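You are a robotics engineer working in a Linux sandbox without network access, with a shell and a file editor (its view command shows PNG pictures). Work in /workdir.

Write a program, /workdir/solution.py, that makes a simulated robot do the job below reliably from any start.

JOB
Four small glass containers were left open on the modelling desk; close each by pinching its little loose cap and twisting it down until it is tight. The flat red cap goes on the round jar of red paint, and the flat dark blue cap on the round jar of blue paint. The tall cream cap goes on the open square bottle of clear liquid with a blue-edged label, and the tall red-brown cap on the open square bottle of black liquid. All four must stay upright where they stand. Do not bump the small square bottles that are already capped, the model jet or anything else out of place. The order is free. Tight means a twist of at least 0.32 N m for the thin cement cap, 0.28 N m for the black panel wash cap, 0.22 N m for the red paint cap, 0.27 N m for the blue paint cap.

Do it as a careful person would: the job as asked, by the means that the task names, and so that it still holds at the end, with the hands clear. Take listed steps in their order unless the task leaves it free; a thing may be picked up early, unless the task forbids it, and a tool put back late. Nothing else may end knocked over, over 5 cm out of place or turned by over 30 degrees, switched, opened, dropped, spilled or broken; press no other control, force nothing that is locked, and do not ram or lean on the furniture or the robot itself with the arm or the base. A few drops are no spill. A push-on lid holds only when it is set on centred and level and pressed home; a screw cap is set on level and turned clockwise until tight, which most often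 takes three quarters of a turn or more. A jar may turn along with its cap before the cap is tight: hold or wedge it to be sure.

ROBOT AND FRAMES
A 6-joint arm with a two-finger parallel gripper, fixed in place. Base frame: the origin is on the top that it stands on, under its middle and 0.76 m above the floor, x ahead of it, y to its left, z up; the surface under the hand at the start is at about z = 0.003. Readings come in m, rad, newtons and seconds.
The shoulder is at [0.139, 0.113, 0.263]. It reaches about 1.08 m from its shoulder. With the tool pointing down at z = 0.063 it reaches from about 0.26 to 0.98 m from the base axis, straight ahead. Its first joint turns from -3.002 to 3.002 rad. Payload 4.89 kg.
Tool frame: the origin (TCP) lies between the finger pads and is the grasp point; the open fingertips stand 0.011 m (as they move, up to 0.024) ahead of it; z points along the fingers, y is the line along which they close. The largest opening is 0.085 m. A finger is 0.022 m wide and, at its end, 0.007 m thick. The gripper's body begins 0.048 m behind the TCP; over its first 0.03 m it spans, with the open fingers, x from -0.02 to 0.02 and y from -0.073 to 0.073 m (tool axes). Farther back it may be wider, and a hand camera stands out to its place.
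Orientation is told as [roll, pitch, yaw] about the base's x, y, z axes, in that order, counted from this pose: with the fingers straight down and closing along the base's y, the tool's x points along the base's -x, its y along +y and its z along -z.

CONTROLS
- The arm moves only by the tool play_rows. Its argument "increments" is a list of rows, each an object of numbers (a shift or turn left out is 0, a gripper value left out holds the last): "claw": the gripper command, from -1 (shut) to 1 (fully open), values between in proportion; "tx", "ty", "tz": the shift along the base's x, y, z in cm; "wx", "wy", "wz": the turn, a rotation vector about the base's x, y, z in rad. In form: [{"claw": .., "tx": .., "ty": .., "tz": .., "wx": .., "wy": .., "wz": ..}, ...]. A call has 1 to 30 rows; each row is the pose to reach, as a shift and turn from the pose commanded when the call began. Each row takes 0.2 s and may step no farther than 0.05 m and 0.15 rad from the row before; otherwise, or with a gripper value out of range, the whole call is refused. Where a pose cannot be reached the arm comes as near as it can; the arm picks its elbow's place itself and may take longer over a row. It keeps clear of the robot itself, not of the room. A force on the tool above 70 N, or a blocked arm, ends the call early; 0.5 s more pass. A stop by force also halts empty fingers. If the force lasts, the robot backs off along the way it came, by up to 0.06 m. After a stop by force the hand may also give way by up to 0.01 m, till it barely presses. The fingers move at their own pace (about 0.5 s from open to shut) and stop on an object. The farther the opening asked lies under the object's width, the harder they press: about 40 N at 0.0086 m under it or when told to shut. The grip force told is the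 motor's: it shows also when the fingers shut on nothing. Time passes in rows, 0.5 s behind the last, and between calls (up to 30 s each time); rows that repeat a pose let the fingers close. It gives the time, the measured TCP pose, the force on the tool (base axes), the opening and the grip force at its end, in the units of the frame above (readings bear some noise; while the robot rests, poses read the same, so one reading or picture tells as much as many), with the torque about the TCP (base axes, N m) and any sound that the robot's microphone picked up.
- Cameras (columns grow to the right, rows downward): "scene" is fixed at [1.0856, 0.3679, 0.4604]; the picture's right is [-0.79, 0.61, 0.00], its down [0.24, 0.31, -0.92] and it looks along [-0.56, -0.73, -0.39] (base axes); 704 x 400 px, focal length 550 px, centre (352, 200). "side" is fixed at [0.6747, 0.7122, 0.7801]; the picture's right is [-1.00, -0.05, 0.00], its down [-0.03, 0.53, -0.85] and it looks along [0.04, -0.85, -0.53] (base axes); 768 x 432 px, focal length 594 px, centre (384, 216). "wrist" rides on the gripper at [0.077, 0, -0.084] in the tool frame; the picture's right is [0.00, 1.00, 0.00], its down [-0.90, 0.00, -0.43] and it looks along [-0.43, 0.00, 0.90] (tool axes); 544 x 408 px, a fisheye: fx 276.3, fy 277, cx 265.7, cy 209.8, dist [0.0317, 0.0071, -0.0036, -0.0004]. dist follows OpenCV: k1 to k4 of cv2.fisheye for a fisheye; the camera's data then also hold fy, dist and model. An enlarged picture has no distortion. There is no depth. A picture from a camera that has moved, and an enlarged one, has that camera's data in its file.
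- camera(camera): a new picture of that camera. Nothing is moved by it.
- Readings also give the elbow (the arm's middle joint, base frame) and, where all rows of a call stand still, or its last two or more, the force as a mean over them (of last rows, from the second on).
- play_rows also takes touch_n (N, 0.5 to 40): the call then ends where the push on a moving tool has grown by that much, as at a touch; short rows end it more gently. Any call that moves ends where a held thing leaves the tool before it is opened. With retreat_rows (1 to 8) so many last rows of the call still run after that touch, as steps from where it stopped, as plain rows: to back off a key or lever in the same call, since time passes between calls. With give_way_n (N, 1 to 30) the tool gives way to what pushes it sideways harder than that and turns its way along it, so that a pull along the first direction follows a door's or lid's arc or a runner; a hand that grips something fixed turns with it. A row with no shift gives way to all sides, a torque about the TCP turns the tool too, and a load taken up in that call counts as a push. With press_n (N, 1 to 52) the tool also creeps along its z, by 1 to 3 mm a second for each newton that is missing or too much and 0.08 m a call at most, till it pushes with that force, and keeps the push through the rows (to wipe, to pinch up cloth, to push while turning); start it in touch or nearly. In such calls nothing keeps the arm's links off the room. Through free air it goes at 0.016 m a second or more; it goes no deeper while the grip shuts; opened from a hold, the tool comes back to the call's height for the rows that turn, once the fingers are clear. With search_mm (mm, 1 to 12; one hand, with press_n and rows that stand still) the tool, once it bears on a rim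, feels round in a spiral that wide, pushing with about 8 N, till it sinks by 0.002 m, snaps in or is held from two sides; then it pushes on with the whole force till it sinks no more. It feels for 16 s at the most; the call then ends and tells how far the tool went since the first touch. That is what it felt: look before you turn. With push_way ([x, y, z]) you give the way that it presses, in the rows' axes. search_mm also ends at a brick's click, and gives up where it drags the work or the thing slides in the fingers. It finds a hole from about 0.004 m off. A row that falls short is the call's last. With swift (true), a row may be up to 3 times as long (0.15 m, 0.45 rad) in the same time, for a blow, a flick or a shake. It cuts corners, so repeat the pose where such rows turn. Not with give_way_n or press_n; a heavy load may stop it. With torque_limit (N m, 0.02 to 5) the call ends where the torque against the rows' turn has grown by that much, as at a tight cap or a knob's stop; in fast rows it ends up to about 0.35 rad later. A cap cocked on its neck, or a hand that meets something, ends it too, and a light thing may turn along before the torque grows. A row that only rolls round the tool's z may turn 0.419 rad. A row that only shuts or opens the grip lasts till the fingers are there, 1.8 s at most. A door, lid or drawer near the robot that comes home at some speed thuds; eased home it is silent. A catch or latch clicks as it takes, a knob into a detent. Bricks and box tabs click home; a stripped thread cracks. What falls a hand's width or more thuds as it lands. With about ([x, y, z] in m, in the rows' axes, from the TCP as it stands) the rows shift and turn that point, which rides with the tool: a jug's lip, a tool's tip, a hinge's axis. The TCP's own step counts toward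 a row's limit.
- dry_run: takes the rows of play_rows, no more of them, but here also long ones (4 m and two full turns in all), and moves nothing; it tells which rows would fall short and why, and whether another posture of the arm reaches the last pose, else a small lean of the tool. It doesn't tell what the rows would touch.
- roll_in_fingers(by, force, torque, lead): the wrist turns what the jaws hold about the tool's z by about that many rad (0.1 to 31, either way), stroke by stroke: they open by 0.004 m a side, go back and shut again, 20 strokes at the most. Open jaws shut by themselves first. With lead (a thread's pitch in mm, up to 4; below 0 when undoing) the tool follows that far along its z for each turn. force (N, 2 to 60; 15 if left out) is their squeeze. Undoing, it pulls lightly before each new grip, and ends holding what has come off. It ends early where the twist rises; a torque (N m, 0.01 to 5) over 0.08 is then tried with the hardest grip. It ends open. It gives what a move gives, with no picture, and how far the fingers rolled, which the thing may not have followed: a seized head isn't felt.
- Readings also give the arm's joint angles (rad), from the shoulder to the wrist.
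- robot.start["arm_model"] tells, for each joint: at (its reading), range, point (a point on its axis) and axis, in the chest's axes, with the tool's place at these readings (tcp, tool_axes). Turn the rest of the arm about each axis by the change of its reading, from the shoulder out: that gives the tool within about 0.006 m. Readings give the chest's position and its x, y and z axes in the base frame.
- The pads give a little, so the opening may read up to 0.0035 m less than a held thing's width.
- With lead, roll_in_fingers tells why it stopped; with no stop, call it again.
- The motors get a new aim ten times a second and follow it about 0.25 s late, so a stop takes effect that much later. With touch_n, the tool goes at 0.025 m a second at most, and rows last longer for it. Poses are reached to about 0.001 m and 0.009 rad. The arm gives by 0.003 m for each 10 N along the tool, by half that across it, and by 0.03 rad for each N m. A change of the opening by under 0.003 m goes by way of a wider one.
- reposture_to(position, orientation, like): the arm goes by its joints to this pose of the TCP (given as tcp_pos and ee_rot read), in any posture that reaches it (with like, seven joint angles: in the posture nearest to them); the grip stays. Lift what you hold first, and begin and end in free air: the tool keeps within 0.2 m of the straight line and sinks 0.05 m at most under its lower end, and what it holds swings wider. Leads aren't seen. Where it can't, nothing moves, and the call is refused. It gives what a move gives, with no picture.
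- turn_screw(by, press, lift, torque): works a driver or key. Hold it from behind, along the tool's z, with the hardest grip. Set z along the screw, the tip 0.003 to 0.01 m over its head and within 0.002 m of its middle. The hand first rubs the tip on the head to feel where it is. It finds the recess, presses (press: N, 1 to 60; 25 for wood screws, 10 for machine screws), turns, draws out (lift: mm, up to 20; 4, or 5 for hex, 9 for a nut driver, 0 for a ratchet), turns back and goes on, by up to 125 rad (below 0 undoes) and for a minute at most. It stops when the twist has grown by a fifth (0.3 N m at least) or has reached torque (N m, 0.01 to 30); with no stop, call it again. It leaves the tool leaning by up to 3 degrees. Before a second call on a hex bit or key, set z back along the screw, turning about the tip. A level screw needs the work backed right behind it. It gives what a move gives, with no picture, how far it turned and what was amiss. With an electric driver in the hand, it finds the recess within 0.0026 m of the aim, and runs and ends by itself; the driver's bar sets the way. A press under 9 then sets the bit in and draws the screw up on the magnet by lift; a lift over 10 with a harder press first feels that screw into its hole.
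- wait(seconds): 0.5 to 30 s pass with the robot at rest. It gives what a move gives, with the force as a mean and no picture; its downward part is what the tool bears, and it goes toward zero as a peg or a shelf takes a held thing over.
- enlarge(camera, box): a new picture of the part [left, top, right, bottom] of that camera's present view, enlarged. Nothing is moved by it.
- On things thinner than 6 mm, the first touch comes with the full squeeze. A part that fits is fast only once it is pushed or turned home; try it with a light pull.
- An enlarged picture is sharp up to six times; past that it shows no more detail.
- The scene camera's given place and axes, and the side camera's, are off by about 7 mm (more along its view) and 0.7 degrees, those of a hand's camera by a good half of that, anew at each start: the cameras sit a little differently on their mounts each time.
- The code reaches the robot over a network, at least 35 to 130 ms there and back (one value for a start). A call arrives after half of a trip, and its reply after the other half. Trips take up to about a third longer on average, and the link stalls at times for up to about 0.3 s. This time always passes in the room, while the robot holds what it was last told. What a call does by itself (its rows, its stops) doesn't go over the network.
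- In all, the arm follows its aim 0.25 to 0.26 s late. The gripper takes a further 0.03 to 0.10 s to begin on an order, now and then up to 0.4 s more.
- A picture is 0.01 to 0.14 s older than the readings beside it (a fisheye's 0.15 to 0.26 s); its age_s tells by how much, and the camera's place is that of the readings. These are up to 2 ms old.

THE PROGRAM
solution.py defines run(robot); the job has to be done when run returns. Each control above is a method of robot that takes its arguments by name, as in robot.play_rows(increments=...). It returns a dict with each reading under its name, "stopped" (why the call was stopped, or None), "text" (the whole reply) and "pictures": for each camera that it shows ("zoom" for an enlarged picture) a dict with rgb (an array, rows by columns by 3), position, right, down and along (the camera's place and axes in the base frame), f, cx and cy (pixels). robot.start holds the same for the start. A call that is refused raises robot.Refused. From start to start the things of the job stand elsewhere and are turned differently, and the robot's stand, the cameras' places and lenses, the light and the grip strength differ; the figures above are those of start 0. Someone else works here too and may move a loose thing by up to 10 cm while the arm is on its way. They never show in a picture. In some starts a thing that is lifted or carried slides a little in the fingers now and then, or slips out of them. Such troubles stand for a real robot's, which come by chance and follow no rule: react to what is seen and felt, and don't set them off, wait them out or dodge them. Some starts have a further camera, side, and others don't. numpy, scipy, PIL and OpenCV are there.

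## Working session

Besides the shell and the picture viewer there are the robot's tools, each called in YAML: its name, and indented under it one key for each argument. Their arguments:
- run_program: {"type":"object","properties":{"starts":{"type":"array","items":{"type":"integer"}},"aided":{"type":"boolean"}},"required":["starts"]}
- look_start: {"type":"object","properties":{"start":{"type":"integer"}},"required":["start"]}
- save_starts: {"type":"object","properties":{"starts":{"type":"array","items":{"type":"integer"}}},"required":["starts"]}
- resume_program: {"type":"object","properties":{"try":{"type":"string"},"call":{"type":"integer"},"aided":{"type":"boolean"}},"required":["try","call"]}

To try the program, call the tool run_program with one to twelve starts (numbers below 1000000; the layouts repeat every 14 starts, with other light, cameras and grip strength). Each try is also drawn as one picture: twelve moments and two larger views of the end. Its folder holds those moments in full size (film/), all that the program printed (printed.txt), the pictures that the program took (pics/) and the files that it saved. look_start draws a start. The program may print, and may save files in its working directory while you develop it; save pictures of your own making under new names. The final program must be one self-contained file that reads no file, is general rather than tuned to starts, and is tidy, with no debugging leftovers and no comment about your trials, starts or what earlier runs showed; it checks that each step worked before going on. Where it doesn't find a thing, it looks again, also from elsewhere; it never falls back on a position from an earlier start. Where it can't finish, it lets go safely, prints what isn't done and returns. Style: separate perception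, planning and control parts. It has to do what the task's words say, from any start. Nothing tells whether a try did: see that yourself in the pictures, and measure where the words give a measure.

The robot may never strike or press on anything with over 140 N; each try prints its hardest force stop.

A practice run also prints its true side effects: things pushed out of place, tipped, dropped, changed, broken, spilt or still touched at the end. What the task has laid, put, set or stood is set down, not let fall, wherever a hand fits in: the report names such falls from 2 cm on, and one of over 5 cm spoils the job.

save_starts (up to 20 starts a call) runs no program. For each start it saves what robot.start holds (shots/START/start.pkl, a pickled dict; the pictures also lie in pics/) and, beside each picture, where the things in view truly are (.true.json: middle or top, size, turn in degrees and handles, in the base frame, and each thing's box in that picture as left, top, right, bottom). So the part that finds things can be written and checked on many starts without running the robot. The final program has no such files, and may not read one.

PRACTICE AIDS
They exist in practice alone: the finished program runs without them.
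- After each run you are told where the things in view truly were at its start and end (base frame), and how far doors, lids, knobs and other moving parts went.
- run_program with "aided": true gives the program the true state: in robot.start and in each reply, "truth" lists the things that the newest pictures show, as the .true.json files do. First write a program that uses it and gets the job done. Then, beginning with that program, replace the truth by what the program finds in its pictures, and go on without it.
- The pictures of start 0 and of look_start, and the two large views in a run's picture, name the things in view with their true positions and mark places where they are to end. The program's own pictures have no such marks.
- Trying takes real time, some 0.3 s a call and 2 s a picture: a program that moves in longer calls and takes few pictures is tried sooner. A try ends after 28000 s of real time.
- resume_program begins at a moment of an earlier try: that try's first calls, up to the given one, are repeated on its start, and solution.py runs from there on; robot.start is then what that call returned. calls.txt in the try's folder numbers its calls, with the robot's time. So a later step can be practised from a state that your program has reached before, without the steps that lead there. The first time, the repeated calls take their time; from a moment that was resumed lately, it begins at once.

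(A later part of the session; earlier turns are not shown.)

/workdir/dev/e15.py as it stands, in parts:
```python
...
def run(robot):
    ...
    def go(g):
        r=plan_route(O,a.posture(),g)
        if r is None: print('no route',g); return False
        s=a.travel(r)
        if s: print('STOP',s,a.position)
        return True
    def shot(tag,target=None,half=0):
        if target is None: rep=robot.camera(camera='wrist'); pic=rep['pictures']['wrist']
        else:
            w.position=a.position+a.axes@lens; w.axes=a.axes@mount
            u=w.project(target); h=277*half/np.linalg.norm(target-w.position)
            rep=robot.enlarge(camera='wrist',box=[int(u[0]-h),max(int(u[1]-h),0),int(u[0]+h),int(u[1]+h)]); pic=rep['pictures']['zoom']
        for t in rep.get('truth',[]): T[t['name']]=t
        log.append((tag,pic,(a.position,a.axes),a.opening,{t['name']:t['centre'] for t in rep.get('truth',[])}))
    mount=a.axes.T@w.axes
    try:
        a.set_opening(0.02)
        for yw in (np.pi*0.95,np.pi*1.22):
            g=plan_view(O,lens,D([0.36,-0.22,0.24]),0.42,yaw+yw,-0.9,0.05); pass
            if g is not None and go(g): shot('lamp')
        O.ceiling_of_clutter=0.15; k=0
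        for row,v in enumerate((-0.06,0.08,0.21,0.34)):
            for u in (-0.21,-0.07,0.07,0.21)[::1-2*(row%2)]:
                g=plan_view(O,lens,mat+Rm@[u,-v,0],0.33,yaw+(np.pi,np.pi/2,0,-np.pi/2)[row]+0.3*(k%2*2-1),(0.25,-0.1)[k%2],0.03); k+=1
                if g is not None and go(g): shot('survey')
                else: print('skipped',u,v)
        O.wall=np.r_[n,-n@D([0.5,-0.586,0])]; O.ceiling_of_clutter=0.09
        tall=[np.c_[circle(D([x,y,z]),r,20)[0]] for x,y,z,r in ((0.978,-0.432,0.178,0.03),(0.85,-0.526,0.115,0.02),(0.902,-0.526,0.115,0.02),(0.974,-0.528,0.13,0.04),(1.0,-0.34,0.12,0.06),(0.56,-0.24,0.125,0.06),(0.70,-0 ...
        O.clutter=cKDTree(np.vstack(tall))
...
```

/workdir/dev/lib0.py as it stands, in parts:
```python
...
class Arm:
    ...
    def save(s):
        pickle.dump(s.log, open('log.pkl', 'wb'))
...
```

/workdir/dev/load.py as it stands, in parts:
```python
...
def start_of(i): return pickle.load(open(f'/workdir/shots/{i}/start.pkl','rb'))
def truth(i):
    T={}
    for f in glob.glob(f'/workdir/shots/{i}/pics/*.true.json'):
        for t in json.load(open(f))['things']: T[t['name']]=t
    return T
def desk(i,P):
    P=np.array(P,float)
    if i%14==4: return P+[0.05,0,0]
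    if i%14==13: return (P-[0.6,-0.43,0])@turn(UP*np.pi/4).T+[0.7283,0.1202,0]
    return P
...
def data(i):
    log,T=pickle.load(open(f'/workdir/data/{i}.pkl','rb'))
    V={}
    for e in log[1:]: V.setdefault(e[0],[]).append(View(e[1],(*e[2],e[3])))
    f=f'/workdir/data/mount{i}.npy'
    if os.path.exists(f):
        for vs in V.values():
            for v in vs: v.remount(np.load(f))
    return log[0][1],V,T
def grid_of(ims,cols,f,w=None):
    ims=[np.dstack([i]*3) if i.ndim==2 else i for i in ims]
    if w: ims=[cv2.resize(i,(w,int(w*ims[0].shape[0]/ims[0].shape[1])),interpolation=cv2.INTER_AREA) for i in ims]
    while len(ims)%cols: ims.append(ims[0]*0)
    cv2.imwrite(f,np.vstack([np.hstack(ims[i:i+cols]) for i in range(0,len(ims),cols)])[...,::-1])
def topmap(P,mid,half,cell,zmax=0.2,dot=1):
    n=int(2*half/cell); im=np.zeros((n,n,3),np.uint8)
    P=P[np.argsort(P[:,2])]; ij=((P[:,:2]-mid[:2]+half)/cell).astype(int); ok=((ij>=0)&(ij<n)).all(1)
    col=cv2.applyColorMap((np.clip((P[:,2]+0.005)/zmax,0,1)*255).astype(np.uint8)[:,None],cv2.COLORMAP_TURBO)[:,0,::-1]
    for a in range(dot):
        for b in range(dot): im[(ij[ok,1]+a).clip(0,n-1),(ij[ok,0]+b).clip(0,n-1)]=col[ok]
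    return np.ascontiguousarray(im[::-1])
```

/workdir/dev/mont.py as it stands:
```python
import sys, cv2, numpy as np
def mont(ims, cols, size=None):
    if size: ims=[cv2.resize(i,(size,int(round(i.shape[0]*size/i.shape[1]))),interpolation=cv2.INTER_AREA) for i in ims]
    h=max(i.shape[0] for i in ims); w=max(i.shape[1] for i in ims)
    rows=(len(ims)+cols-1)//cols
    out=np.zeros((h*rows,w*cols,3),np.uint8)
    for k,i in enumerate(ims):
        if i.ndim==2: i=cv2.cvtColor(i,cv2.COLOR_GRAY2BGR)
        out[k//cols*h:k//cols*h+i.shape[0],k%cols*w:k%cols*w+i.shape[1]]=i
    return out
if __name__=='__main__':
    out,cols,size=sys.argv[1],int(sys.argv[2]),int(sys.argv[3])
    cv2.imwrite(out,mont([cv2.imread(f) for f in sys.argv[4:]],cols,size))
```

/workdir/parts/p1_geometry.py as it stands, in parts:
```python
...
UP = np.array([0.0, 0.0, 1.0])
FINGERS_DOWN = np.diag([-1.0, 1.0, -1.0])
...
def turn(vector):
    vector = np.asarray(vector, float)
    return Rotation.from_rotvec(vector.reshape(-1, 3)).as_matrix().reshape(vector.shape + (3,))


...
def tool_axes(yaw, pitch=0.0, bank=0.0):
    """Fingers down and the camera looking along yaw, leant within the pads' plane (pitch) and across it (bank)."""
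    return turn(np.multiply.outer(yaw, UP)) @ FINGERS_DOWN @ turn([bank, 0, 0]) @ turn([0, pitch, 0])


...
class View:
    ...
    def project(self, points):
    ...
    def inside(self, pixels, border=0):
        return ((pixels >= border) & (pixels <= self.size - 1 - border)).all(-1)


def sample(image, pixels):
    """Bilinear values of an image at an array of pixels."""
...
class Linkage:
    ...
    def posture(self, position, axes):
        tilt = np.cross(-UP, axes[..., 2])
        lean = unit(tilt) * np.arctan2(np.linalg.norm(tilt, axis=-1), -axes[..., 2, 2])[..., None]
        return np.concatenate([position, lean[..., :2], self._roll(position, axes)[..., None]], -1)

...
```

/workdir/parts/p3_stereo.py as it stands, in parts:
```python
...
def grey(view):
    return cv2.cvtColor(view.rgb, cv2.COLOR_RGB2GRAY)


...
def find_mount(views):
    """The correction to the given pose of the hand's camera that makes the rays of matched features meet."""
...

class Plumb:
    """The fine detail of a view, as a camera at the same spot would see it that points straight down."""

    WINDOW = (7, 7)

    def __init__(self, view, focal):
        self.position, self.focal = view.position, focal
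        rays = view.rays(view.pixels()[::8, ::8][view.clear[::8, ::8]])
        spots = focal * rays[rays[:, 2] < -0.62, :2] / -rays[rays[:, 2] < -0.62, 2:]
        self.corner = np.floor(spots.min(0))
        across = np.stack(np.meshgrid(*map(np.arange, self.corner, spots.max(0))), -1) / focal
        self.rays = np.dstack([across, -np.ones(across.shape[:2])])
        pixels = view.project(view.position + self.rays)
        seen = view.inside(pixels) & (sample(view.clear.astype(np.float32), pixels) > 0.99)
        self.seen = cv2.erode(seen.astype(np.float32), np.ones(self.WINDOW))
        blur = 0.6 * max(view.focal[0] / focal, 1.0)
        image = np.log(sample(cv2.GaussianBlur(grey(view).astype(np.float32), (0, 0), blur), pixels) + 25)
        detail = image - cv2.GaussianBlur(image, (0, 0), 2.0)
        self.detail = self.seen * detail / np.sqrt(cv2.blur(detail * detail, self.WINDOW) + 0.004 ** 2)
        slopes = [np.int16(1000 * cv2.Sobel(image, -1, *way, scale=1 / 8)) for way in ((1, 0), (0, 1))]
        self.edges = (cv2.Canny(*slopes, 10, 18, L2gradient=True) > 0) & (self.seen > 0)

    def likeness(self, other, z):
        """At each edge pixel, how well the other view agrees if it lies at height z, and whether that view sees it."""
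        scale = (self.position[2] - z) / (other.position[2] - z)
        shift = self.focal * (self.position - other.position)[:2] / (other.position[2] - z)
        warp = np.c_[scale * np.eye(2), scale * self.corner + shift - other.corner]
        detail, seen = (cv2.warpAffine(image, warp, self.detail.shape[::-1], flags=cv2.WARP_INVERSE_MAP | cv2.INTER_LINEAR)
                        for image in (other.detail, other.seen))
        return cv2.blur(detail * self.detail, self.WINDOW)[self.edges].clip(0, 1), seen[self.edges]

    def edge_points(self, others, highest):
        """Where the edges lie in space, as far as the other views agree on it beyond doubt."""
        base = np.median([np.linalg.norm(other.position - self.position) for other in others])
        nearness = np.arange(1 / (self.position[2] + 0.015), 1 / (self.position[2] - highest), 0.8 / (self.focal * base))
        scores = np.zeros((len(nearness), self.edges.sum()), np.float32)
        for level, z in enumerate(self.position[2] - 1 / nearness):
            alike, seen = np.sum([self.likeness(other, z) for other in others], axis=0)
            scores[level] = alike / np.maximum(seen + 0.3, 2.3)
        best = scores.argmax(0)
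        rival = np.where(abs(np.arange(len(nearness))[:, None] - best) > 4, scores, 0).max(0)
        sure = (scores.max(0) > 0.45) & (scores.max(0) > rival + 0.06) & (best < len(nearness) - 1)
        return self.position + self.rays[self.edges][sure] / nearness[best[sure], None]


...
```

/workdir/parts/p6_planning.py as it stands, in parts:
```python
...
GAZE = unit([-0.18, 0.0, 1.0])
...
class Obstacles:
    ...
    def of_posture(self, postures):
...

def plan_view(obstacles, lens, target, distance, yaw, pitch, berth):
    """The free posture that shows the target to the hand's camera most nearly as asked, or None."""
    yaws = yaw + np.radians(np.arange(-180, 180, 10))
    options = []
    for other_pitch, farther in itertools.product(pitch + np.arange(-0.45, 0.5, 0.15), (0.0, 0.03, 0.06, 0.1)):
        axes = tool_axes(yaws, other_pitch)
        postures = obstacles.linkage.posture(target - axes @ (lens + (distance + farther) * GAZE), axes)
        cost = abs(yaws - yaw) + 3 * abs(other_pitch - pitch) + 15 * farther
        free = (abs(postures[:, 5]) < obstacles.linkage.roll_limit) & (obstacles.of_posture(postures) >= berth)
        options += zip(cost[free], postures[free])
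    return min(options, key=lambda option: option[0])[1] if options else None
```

View /workdir/tmp/a.png

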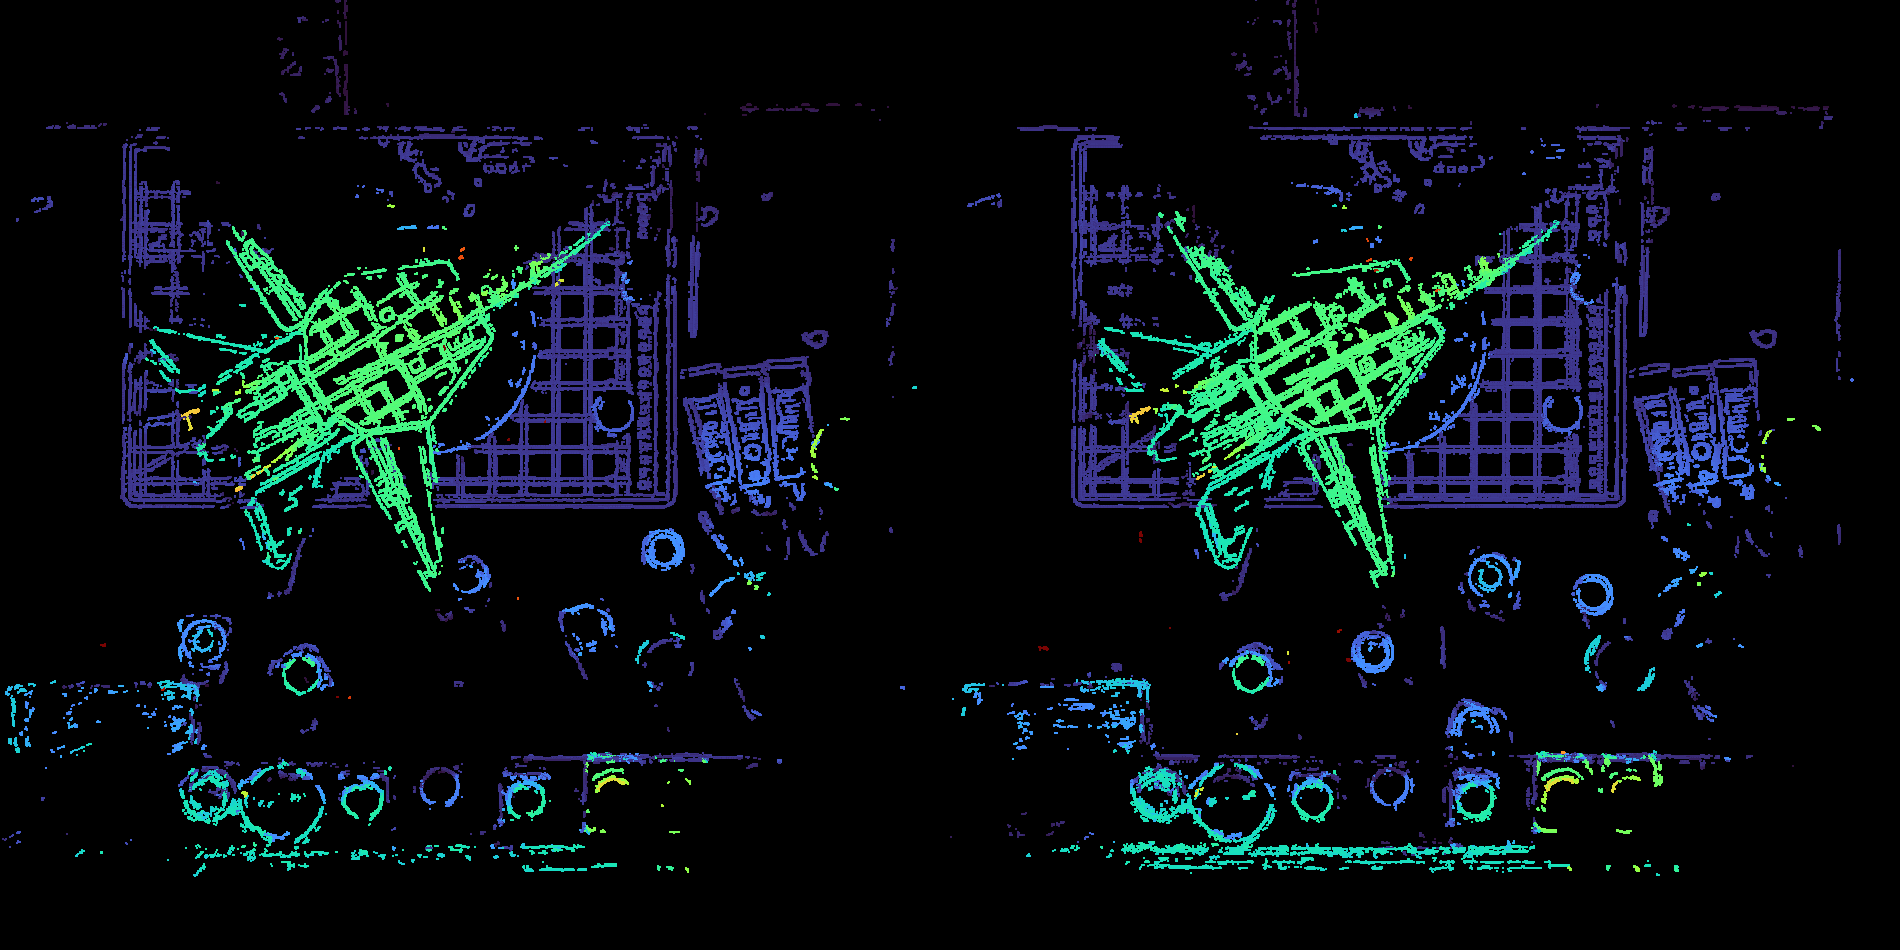

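```bash
cd /workdir && python - <<'E'
s=open('parts/p1_geometry.py').read()
s=s.replace('''    return turn(np.multiply.outer(yaw, UP)) @ FINGERS_DOWN @ turn([bank, 0, 0]) @ turn([0, pitch, 0])
''','''    about_z, about_y, about_x = (turn(np.multiply.outer(angle, axis)) for angle, axis in zip((yaw, pitch, bank), np.eye(3)[::-1]))
    return about_z @ FINGERS_DOWN @ about_x @ about_y
''')
open('parts/p1_geometry.py','w').write(s)
s=open('parts/p6_planning.py').read()
a=s.index('def plan_view')
s=s[:a]+'''def plan_view(obstacles, lens, target, distance, yaw, pitch, berth):
    """The free posture that shows the target to the hand's camera most nearly as asked, or None."""
    leans = np.arange(-0.48, 0.5, 0.12)
    changes = np.array(list(itertools.product(np.radians(np.arange(-180, 180, 15)), leans, leans, (0, 0.03, 0.06, 0.1))))
    changes = changes[np.argsort(abs(changes) @ [1, 3, 3.1, 15], kind="stable")]
    for batch in np.array_split(changes, 40):
        axes = tool_axes(yaw + batch[:, 0], pitch + batch[:, 1], batch[:, 2])
        ahead = lens + (distance + batch[:, 3:]) * GAZE
        postures = obstacles.linkage.posture(target - (axes @ ahead[..., None])[..., 0], axes)
        free = (abs(postures[:, 5]) < obstacles.linkage.roll_limit) & (obstacles.of_posture(postures) >= berth)
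        if free.any():
            return postures[free][0]
    return None
'''
open('parts/p6_planning.py','w').write(s)
s=open('dev/e15.py').read()
a=s.index("        O.ceiling_of_clutter=0.15"); b=s.index("    finally")
s=s[:a]+'''        O.ceiling_of_clutter=0.19; k=0
        for row,v in enumerate((-0.06,0.07,0.20,0.33)):
            for u in np.arange(-0.15,0.31,0.075)[::1-2*(row%2)]:
                g=plan_view(O,lens,mat+Rm@[u,-v,0],0.37,yaw+(-np.pi/2,np.pi/2)[row%2],(0.27,0.09)[k%2],0.03); k+=1
                if g is not None and go(g): shot('survey')
                else: print('skipped',u,v)
'''+s[b:]
open('dev/e16.py','w').write(s)
E
cat parts/p0* parts/p1* parts/p2* parts/p6* parts/p7* dev/e16.py > solution.py
```

```text
(no output)
```

run_program:
  starts: [10,4,13]
  aided: true

```text
start 10: the program ran to its end; ended at 74 s after 65 calls; force stops 0; side effects: none; picture: runs/020_start10/film.png
truly, at the start (base frame, m): black panel wash middle [0.792, -0.352, 0.028], turned -20.0 degrees; thin cement middle [0.78, -0.475, 0.028], turned 166.0 degrees; red paint jar middle [0.698, -0.412, 0.024], turned -85.0 degrees; blue paint jar middle [0.874, -0.366, 0.024], turned 173.0 degrees; grey panel wash middle [0.6, -0.43, 0.028], turned -150.0 degrees; port wing middle [0.567, -0.087, 0.072], turned -138.0 degrees; cockpit canopy middle [0.64, -0.045, 0.012], turned 172.0 degrees; desk lamp shade middle [0.395, -0.19, 0.283], turned to 0.0 degrees (shut 0.0, open 45.0); port tailplane middle [0.519, -0.177, 0.061], turned to 0.0 degrees (shut 0.0, open 16.0); port wheel middle [0.613, -0.144, 0.035], turned -150.0 degrees; masking marker middle [0.343, -0.073, 0.009], turned -180.0 degrees; model jet middle [0.686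, -0.16, 0.075], turned -150.0 degrees; missile pylon middle [0.72, -0.105, 0.031], turned -136.0 degrees; work mat middle [0.679, -0.148, 0.004], turned 180.0 degrees; turntable plate middle [0.697, -0.162, 0.02], turned to -0.0 degrees (shut 0.0, open 360.0); red paint cap middle [0.8, -0.04, 0.012], turned 180.0 degrees
truly, at the end (base frame, m): black panel wash middle [0.792, -0.352, 0.028], turned -20.0 degrees; thin cement middle [0.78, -0.475, 0.028], turned 166.0 degrees; red paint jar middle [0.698, -0.412, 0.024], turned -85.0 degrees; blue paint jar middle [0.874, -0.366, 0.024], turned 173.0 degrees; grey panel wash middle [0.6, -0.43, 0.028], turned -150.0 degrees; grey panel wash cap middle [0.6, -0.43, 0.056], turned -150.0 degrees; starboard tailplane middle [0.589, -0.296, 0.061], turned to 0.0 degrees (shut 0.0, open 16.0); pipette middle [0.449, -0.444, 0.031], turned 107.0 degrees; copper wire middle [0.581, -0.532, 0.061], turned -176.0 degrees; desk lamp shade middle [0.395, -0.19, 0.283], turned to 0.0 degrees (shut 0.0, open 45.0); pipette middle [0.442, -0.47, 0.036], turned -92.0 degrees; paint stirrer middle [0.536, -0.528, 0.056], turned 180.0 degrees; pipette middle [0.445, -0.45, 0.027], turned -93.0 degrees; pipette middle [0.45, -0.466, 0.027], turned -91.0 degrees; pipette middle [0.444, -0.444, 0.039], turned 135.0 degrees; pipette middle [0.448, -0.461, 0.036], turned -90.0 degrees
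truly, parts that move: desk lamp shade turns from 0 (shut) to 45 (open) degrees: 0 at the start, 0 to 0 on the way, 0 at the end; port tailplane turns from 0 (shut) to 16 (open) degrees: 0 at the start, 0 to 0 on the way, 0 at the end; turntable plate turns from 0 (shut) to 360 (open) degrees: -0 at the start, -0 to -0 on the way, -0 at the end; starboard tailplane turns from 0 (shut) to 16 (open) degrees: 0 at the start, 0 to 0 on the way, 0 at the end; port wing spar turns from 48 (shut) to 0 (open) degrees: 0 at the start, 0 to 0 on the way, 0 at the end; airbrush trigger slides from 0 (shut) to 3 (open) mm: -0 at the start, -0 to -0 on the way, -0 at the end; speaker key slides from 0 (shut) to 2 (open) mm: -0 at the start, -0 to -0 on the way, -0 at the end

start 4: the program ran to its end; ended at 71 s after 64 calls; force stops 0; side effects: none; picture: runs/020_start4/film.png
truly, at the start (base frame, m): black panel wash middle [0.677, -0.354, 0.028], turned -159.0 degrees; thin cement middle [0.818, -0.352, 0.028], turned -160.0 degrees; red paint jar middle [0.767, -0.444, 0.024], turned 127.0 degrees; blue paint jar middle [0.838, -0.427, 0.024], turned 170.0 degrees; grey panel wash middle [0.65, -0.43, 0.028], turned -150.0 degrees; port wing middle [0.617, -0.087, 0.072], turned -138.0 degrees; desk lamp shade middle [0.445, -0.19, 0.283], turned to 0.0 degrees (shut 0.0, open 45.0); cockpit canopy middle [0.69, -0.044, 0.012], turned 172.0 degrees; masking marker middle [0.393, -0.073, 0.009], turned -180.0 degrees; port tailplane middle [0.569, -0.177, 0.061], turned to 0.0 degrees (shut 0.0, open 16.0); port wheel middle [0.663, -0.144, 0.035], turned -150.0 degrees; lid middle [0.343, -0.092, 0.009], turned 179.0 degrees; missile pylon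 middle [0.77, -0.105, 0.031], turned -136.0 degrees; model jet middle [0.736, -0.159, 0.075], turned -150.0 degrees
truly, at the end (base frame, m): black panel wash middle [0.677, -0.354, 0.028], turned -159.0 degrees; thin cement middle [0.818, -0.352, 0.028], turned -160.0 degrees; red paint jar middle [0.767, -0.444, 0.024], turned 127.0 degrees; blue paint jar middle [0.838, -0.427, 0.024], turned 170.0 degrees; grey panel wash middle [0.65, -0.43, 0.028], turned -150.0 degrees; grey panel wash cap middle [0.65, -0.43, 0.056], turned -150.0 degrees; starboard tailplane middle [0.639, -0.296, 0.061], turned to 0.0 degrees (shut 0.0, open 16.0); pipette middle [0.499, -0.443, 0.031], turned 107.0 degrees; copper wire middle [0.631, -0.532, 0.061], turned -176.0 degrees; paint stirrer middle [0.586, -0.528, 0.056], turned 180.0 degrees; desk lamp shade middle [0.445, -0.19, 0.283], turned to 0.0 degrees (shut 0.0, open 45.0); pipette middle [0.492, -0.469, 0.036], turned -92.0 degrees; pipette middle [0.495, -0.45, 0.027], turned -93.0 degrees; pipette middle [0.5, -0.466, 0.027], turned -91.0 degrees; pipette middle [0.494, -0.444, 0.039], turned 135.0 degrees; pipette middle [0.499, -0.461, 0.036], turned -90.0 degrees
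truly, parts that move: desk lamp shade turns from 0 (shut) to 45 (open) degrees: 0 at the start, 0 to 0 on the way, 0 at the end; port tailplane turns from 0 (shut) to 16 (open) degrees: 0 at the start, 0 to 0 on the way, 0 at the end; starboard tailplane turns from 0 (shut) to 16 (open) degrees: 0 at the start, 0 to 0 on the way, 0 at the end; port wing spar turns from 48 (shut) to 0 (open) degrees: 0 at the start, 0 to 0 on the way, 0 at the end; turntable plate turns from 0 (shut) to 360 (open) degrees: -0 at the start, -0 to -0 on the way, -0 at the end; airbrush trigger slides from 0 (shut) to 3 (open) mm: -0 at the start, -0 to -0 on the way, -0 at the end; starboard wing spar turns from 48 (shut) to 0 (open) degrees: 0 at the start, 0 to 0 on the way, 0 at the end

start 13: the program ran to its end; ended at 71 s after 64 calls; force stops 0; side effects: none; picture: runs/020_start13/film.png
truly, at the start (base frame, m): black panel wash middle [0.8, 0.261, 0.028], turned -167.0 degrees; thin cement middle [0.842, 0.203, 0.028], turned -175.0 degrees; red paint jar middle [0.658, 0.091, 0.024], turned -23.0 degrees; blue paint jar middle [0.863, 0.396, 0.024], turned -135.0 degrees; grey panel wash middle [0.728, 0.12, 0.028], turned -105.0 degrees; desk lamp shade middle [0.413, 0.145, 0.283], turned to 0.0 degrees (shut 0.0, open 45.0); desk lamp arm middle [0.429, -0.14, 0.309], turned to 0.0 degrees (shut 0.0, open 75.0); sponge middle [0.286, -0.004, 0.019]; lid middle [0.273, 0.142, 0.009], turned -136.0 degrees; masking marker middle [0.294, 0.191, 0.009], turned -135.0 degrees; sanding block middle [0.382, 0.064, 0.011], turned -45.0 degrees
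truly, at the end (base frame, m): black panel wash middle [0.8, 0.261, 0.028], turned -167.0 degrees; thin cement middle [0.842, 0.203, 0.028], turned -175.0 degrees; red paint jar middle [0.658, 0.091, 0.024], turned -23.0 degrees; blue paint jar middle [0.863, 0.396, 0.024], turned -135.0 degrees; grey panel wash middle [0.728, 0.12, 0.028], turned -105.0 degrees; grey panel wash cap middle [0.728, 0.12, 0.056], turned -105.0 degrees; starboard tailplane middle [0.626, 0.207, 0.061], turned to 0.0 degrees (shut 0.0, open 16.0); pipette middle [0.631, 0.004, 0.031], turned 152.0 degrees; copper wire middle [0.787, 0.035, 0.061], turned -131.0 degrees; paint stirrer middle [0.752, 0.006, 0.056], turned -135.0 degrees; pipette middle [0.644, -0.019, 0.036], turned -47.0 degrees; desk lamp shade middle [0.413, 0.145, 0.283], turned to 0.0 degrees (shut 0.0, open 45.0); pipette middle [0.633, -0.004, 0.027], turned -48.0 degrees; pipette middle [0.647, -0.011, 0.027], turned -46.0 degrees; pipette middle [0.628, 0.0, 0.039], turned 180.0 degrees; pipette middle [0.643, -0.008, 0.036], turned -45.0 degrees
truly, parts that move: desk lamp shade turns from 0 (shut) to 45 (open) degrees: 0 at the start, 0 to 0 on the way, 0 at the end; desk lamp arm turns from 0 (shut) to 75 (open) degrees: 0 at the start, 0 to 0 on the way, 0 at the end; port tailplane turns from 0 (shut) to 16 (open) degrees: 0 at the start, 0 to 0 on the way, 0 at the end; starboard tailplane turns from 0 (shut) to 16 (open) degrees: 0 at the start, 0 to 0 on the way, 0 at the end; turntable plate turns from 0 (shut) to 360 (open) degrees: -0 at the start, -0 to -0 on the way, -0 at the end; port wing spar turns from 48 (shut) to 0 (open) degrees: 0 at the start, 0 to 0 on the way, 0 at the end; airbrush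 trigger slides from 0 (shut) to 3 (open) mm: -0 at the start, -0 to -0 on the way, -0 at the end; speaker key slides from 0 (shut) to 2 (open) mm: -0 at the start, -0 to -0 on the way, -0 at the end
```

```bash
cd /workdir && for n in 10 4 13; do cp runs/020_start$n/data.pkl data/$((n+14)).pkl; done && python - <<'E'
s=open('parts/p3_stereo.py').read()
a=s.index('class Plumb')
s=s[:a]+'''class Plumb:
    """The fine detail of a view, as a camera at the same spot would see it that points straight down."""

    WINDOW = (7, 7)

    def __init__(self, view, focal):
        self.position, self.focal = view.position, focal
        rays = view.rays(view.pixels()[::8, ::8][view.clear[::8, ::8]])
        spots = (focal * rays[:, :2] / np.maximum(-rays[:, 2:], 0.01)).clip(-focal, focal)
        self.corner = np.floor(spots.min(0))
        across = np.stack(np.meshgrid(*map(np.arange, self.corner, spots.max(0))), -1) / focal
        rays = np.dstack([across, -np.ones(across.shape[:2])])
        pixels = view.project(view.position + rays)
        seen = view.inside(pixels) & (sample(view.clear.astype(np.float32), pixels) > 0.99)
        self.seen = cv2.erode(seen.astype(np.uint8), np.ones(self.WINDOW), borderValue=0)
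        blur = 0.55 * max(view.focal[0] / focal, 1.0)
        image = np.log(sample(cv2.GaussianBlur(grey(view).astype(np.float32), (0, 0), blur), pixels) + 25)
        detail = image - cv2.GaussianBlur(image, (0, 0), 2.0)
        self.detail = self.seen * detail / np.sqrt(cv2.blur(detail * detail, self.WINDOW) + 0.004 ** 2)
        slopes = [np.int16(1000 * cv2.Sobel(image, -1, *way, scale=1 / 8)) for way in ((1, 0), (0, 1))]
        self.edges = np.nonzero(cv2.Canny(*slopes, 10, 18, L2gradient=True) * self.seen)
        self.rays = rays[self.edges]

    def likeness(self, other, z):
        """At each edge pixel, how well the other view agrees if it lies at height z, and whether that view sees it."""
        scale = (self.position[2] - z) / (other.position[2] - z)
        shift = self.focal * (self.position - other.position)[:2] / (other.position[2] - z) + scale * self.corner - other.corner
        seen = other.seen[tuple((scale * self.edges[k] + shift[1 - k]).astype(int).clip(0, other.seen.shape[k] - 1) for k in (0, 1))]
        detail = cv2.warpAffine(other.detail, np.c_[scale * np.eye(2), shift], self.detail.shape[::-1],
                                flags=cv2.WARP_INVERSE_MAP | cv2.INTER_LINEAR)
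        return cv2.blur(detail * self.detail, self.WINDOW)[self.edges].clip(0, 1) * seen, seen

    def edge_points(self, others, highest):
        """Where the edges lie in space, as far as the other views agree on it beyond doubt."""
        base = np.median([np.linalg.norm(other.position - self.position) for other in others])
        nearness = np.arange(1 / (self.position[2] + 0.015), 1 / (self.position[2] - highest), 1 / (self.focal * base))
        scores = np.zeros((len(nearness), len(self.rays)), np.float32)
        for level, z in enumerate(self.position[2] - 1 / nearness):
            alike, seen = np.sum([self.likeness(other, z) for other in others], axis=0)
            scores[level] = alike / np.maximum(seen + 0.3, 2.3)
        best, each = scores.argmax(0).clip(1, len(nearness) - 2), np.arange(len(self.rays))
        below, peak, above = (scores[best + k, each] for k in (-1, 0, 1))
        rival = np.where(abs(np.arange(len(nearness))[:, None] - best) > 4, scores, 0).max(0)
        sure = (peak > 0.4) & (peak > rival + 0.05) & (peak > np.maximum(below, above))
        level = best[sure] + 0.5 * (above - below)[sure] / (2 * peak - above - below)[sure]
        return self.position + self.rays[sure] / np.interp(level, np.arange(len(nearness)), nearness)[:, None]


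def edge_cloud(views, focal, highest, tolerance, witnesses):
    """Points on the edges of things, kept if so many further views find them as well."""
    plumbs = [Plumb(view, focal) for view in views]
    clouds = []
    for plumb in plumbs:
        others = sorted(plumbs, key=lambda other: np.linalg.norm(other.position - plumb.position))[1:6]
        clouds.append(plumb.edge_points(others, highest))
    points = np.vstack(clouds)
    votes = sum(np.isfinite(cKDTree(cloud * [1, 1, 0.5]).query(points * [1, 1, 0.5], distance_upper_bound=tolerance)[0])
                for cloud in clouds)
    return points[votes > witnesses]
'''
open('parts/p3_stereo.py','w').write(s)
E
cat > dev/t10.py <<'E'
from load import *
import time
np.set_printoptions(precision=2,suppress=True,linewidth=200)
ims=[]
for i in map(int,sys.argv[1:]):
    st,V,T=data(i); t=time.time()
    if not os.path.exists(f'data/mount{i}.npy'):
        c,n=find_mount(V['survey']); print(c*1000,n,time.time()-t); np.save(f'data/mount{i}.npy',c); st,V,T=data(i); t=time.time()
    P=edge_cloud(V['survey'],220,0.22,0.002,2); print(len(P),time.time()-t); np.save(f'data/cloud{i}.npy',P)
    ims.append(topmap(P,desk(i,[0.74,-0.27,0]),0.38,0.0008,dot=2))
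grid_of(ims,2,'tmp/a.png')
E
python dev/t10.py 24 18
```

```text
[ 5.76 -1.93 -3.59 -1.32  1.61 -5.13] 3797 4.958486557006836
221261 14.6440589427948
[-2.55  2.29  1.99 -2.57  1.22  7.02] 5774 5.222365617752075
226814 12.987447261810303
```

View /workdir/tmp/a.png

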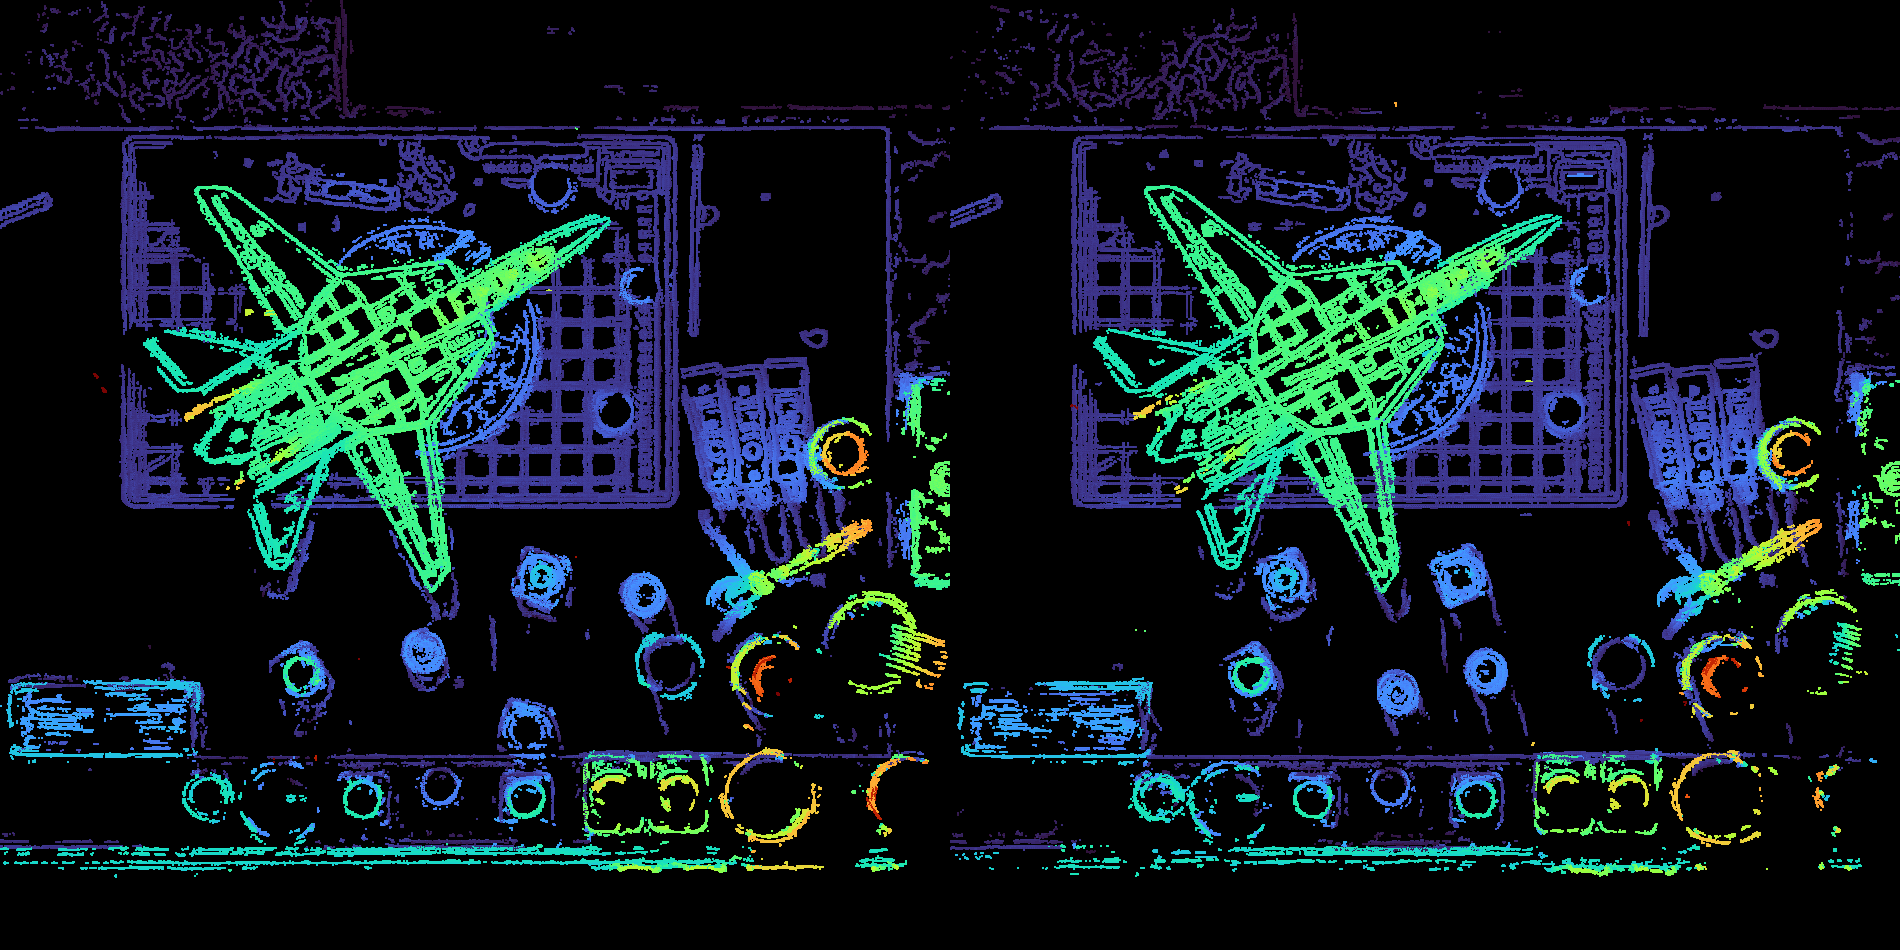

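```bash
cd /workdir
cat dev/t2.py
```

```text
exec(open('/workdir/dev/load.py').read())
import time
for i in (map(int,sys.argv[1:]) if len(sys.argv)>1 else range(14)):
    s=start_of(i); t=desk(i,[0.395,-0.19,0]); out=[]
    for cams in (['scene'],['scene','side']):
        t0=time.time(); V=[View(s['pictures'][c]) for c in cams]
        p,sc=find_lamp(V); m=find_mat(V,0.003); y0=np.pi/4*(i%14==13)
        out.append('lamp %s %.1f sc %.3f (%.1fs) mat %s %.0f'%(((p[:2]-t[:2])*1000).round(),np.degrees(wrap(p[2]-y0)),sc,time.time()-t0,((m[0]-desk(i,[0.679,-0.148,0]))[:2]*1000).round(),np.degrees(wrap(2*(m[1]-y0))/2)))
    print(i,*out,sep=' | ')
```

save_starts:
  starts: [14,15,16,17,18,19,20,21,22,23,24,25,26,27,29,31,33,35,41,34]

```text
shots/14: start.pkl, pics/000_scene.true.json, pics/000_wrist.true.json, pics/000_side.true.json
shots/15: start.pkl, pics/000_scene.true.json, pics/000_wrist.true.json, pics/000_side.true.json
shots/16: start.pkl, pics/000_scene.true.json, pics/000_wrist.true.json, pics/000_side.true.json
shots/17: start.pkl, pics/000_scene.true.json, pics/000_wrist.true.json, pics/000_side.true.json
shots/18: start.pkl, pics/000_scene.true.json, pics/000_wrist.true.json, pics/000_side.true.json
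shots/19: start.pkl, pics/000_scene.true.json, pics/000_wrist.true.json, pics/000_side.true.json
shots/20: start.pkl, pics/000_scene.true.json, pics/000_wrist.true.json, pics/000_side.true.json
shots/21: start.pkl, pics/000_scene.true.json, pics/000_wrist.true.json, pics/000_side.true.json
shots/22: start.pkl, pics/000_scene.true.json, pics/000_wrist.true.json, pics/000_side.true.json
shots/23: start.pkl, pics/000_scene.true.json, pics/000_wrist.true.json, pics/000_side.true.json
shots/24: start.pkl, pics/000_scene.true.json, pics/000_wrist.true.json, pics/000_side.true.json
shots/25: start.pkl, pics/000_scene.true.json, pics/000_wrist.true.json, pics/000_side.true.json
shots/26: start.pkl, pics/000_scene.true.json, pics/000_wrist.true.json, pics/000_side.true.json
shots/27: start.pkl, pics/000_scene.true.json, pics/000_wrist.true.json, pics/000_side.true.json
shots/29: start.pkl, pics/000_scene.true.json, pics/000_wrist.true.json, pics/000_side.true.json
shots/31: start.pkl, pics/000_scene.true.json, pics/000_wrist.true.json, pics/000_side.true.json
shots/33: start.pkl, pics/000_scene.true.json, pics/000_wrist.true.json, pics/000_side.true.json
shots/35: start.pkl, pics/000_scene.true.json, pics/000_wrist.true.json, pics/000_side.true.json
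shots/41: start.pkl, pics/000_scene.true.json, pics/000_wrist.true.json, pics/000_side.true.json
shots/34: start.pkl, pics/000_scene.true.json, pics/000_wrist.true.json, pics/000_side.true.json
```

```bash
cd /workdir && cat > dev/t11.py <<'E'
from load import *
np.set_printoptions(precision=3,suppress=True,linewidth=200)
for i in sorted(int(d) for d in os.listdir('shots')):
    s=start_of(i); p=s['pictures']; T=truth(i)
    if i%14 in (0,3,5,13,6): print(i,np.array(s['tcp_pos']),np.array(s['ee_rot']),np.array(p['scene']['position']),p['scene']['f'],p['scene']['rgb'].shape[:2],np.array(p['side']['position']),np.array(s['chest position']),T.get('desk lamp shade',{}).get('centre'))
grid_of([start_of(i)['pictures']['scene']['rgb'] for i in range(14,28)]+[start_of(41)['pictures']['scene']['rgb']],3,'tmp/a.png',620)
grid_of([start_of(i)['pictures']['wrist']['rgb'] for i in range(14,28)]+[start_of(41)['pictures']['wrist']['rgb']],5,'tmp/b.png',330)
E
python dev/t11.py
```

```text
0 [ 0.525 -0.162  0.301] [0. 0. 0.] [1.086 0.368 0.46 ] 549.5 (400, 704) [0.675 0.712 0.78 ] [0.    0.    0.263] [0.395, -0.19, 0.283]
3 [ 0.323 -0.347  0.284] [0. 0. 0.] [0.593 0.567 0.321] 549.5 (400, 704) [0.646 0.617 0.97 ] [0.    0.    0.263] [0.395, -0.19, 0.283]
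5 [ 0.256 -0.399  0.299] [ 0.     0.    -0.002] [1.078 0.356 0.51 ] 549.5 (400, 704) [ 1.186 -0.31   0.74 ] [0.    0.    0.263] [0.395, -0.19, 0.283]
6 [0.758 0.209 0.155] [0. 0. 0.] [-0.027 -0.418  0.487] 549.5 (400, 704) [1.089 0.426 0.62 ] [0.    0.    0.263] None
13 [0.127 0.056 0.353] [-0.395  0.565  0.246] [0.329 1.062 0.396] 549.5 (400, 704) [0.868 0.795 0.772] [-0.     0.     0.263] [0.413, 0.145, 0.283]
14 [0.487 0.177 0.272] [0. 0. 0.] [0.968 0.584 0.478] 549.5 (400, 704) [1.187 0.085 0.825] [ 0.    -0.     0.263] [0.395, -0.19, 0.283]
17 [ 0.58  -0.071  0.27 ] [0. 0. 0.] [0.975 0.447 0.441] 549.5 (400, 704) [0.975 0.776 1.286] [ 0.    -0.     0.263] [0.395, -0.19, 0.283]
19 [ 0.521 -0.031  0.285] [0. 0. 0.] [1.082 0.32  0.482] 549.5 (400, 704) [ 1.118 -0.424  0.732] [-0.     0.     0.263] [0.395, -0.19, 0.283]
20 [0.479 0.157 0.326] [0. 0. 0.] [1.    0.611 0.35 ] 549.5 (400, 704) [1.162 0.137 0.825] [ 0.    -0.     0.263] [0.395, -0.19, 0.283]
27 [0.127 0.056 0.353] [-0.394  0.565  0.246] [0.565 1.062 0.468] 549.5 (400, 704) [-0.459  0.702  0.781] [0.    0.    0.263] [0.413, 0.145, 0.283]
31 [ 0.269 -0.39   0.303] [0. 0. 0.] [0.966 0.495 0.426] 549.5 (400, 704) [1.135 0.028 0.786] [-0.     0.     0.263] [0.395, -0.19, 0.283]
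33 [0.406 0.15  0.231] [0. 0. 0.] [1.137 0.396 0.436] 549.5 (400, 704) [0.45  0.486 0.645] [ 0.    -0.     0.263] [0.395, -0.19, 0.283]
34 [ 0.551 -0.308  0.25 ] [0. 0. 0.] [1.019 0.426 0.411] 549.5 (400, 704) [0.908 0.864 1.207] [0.    0.    0.263] [0.395, -0.19, 0.283]
41 [0.127 0.056 0.353] [-0.394  0.566  0.246] [0.435 1.076 0.408] 549.5 (400, 704) [-0.095  0.819  1.085] [-0.    -0.     0.263] [0.413, 0.145, 0.283]
```

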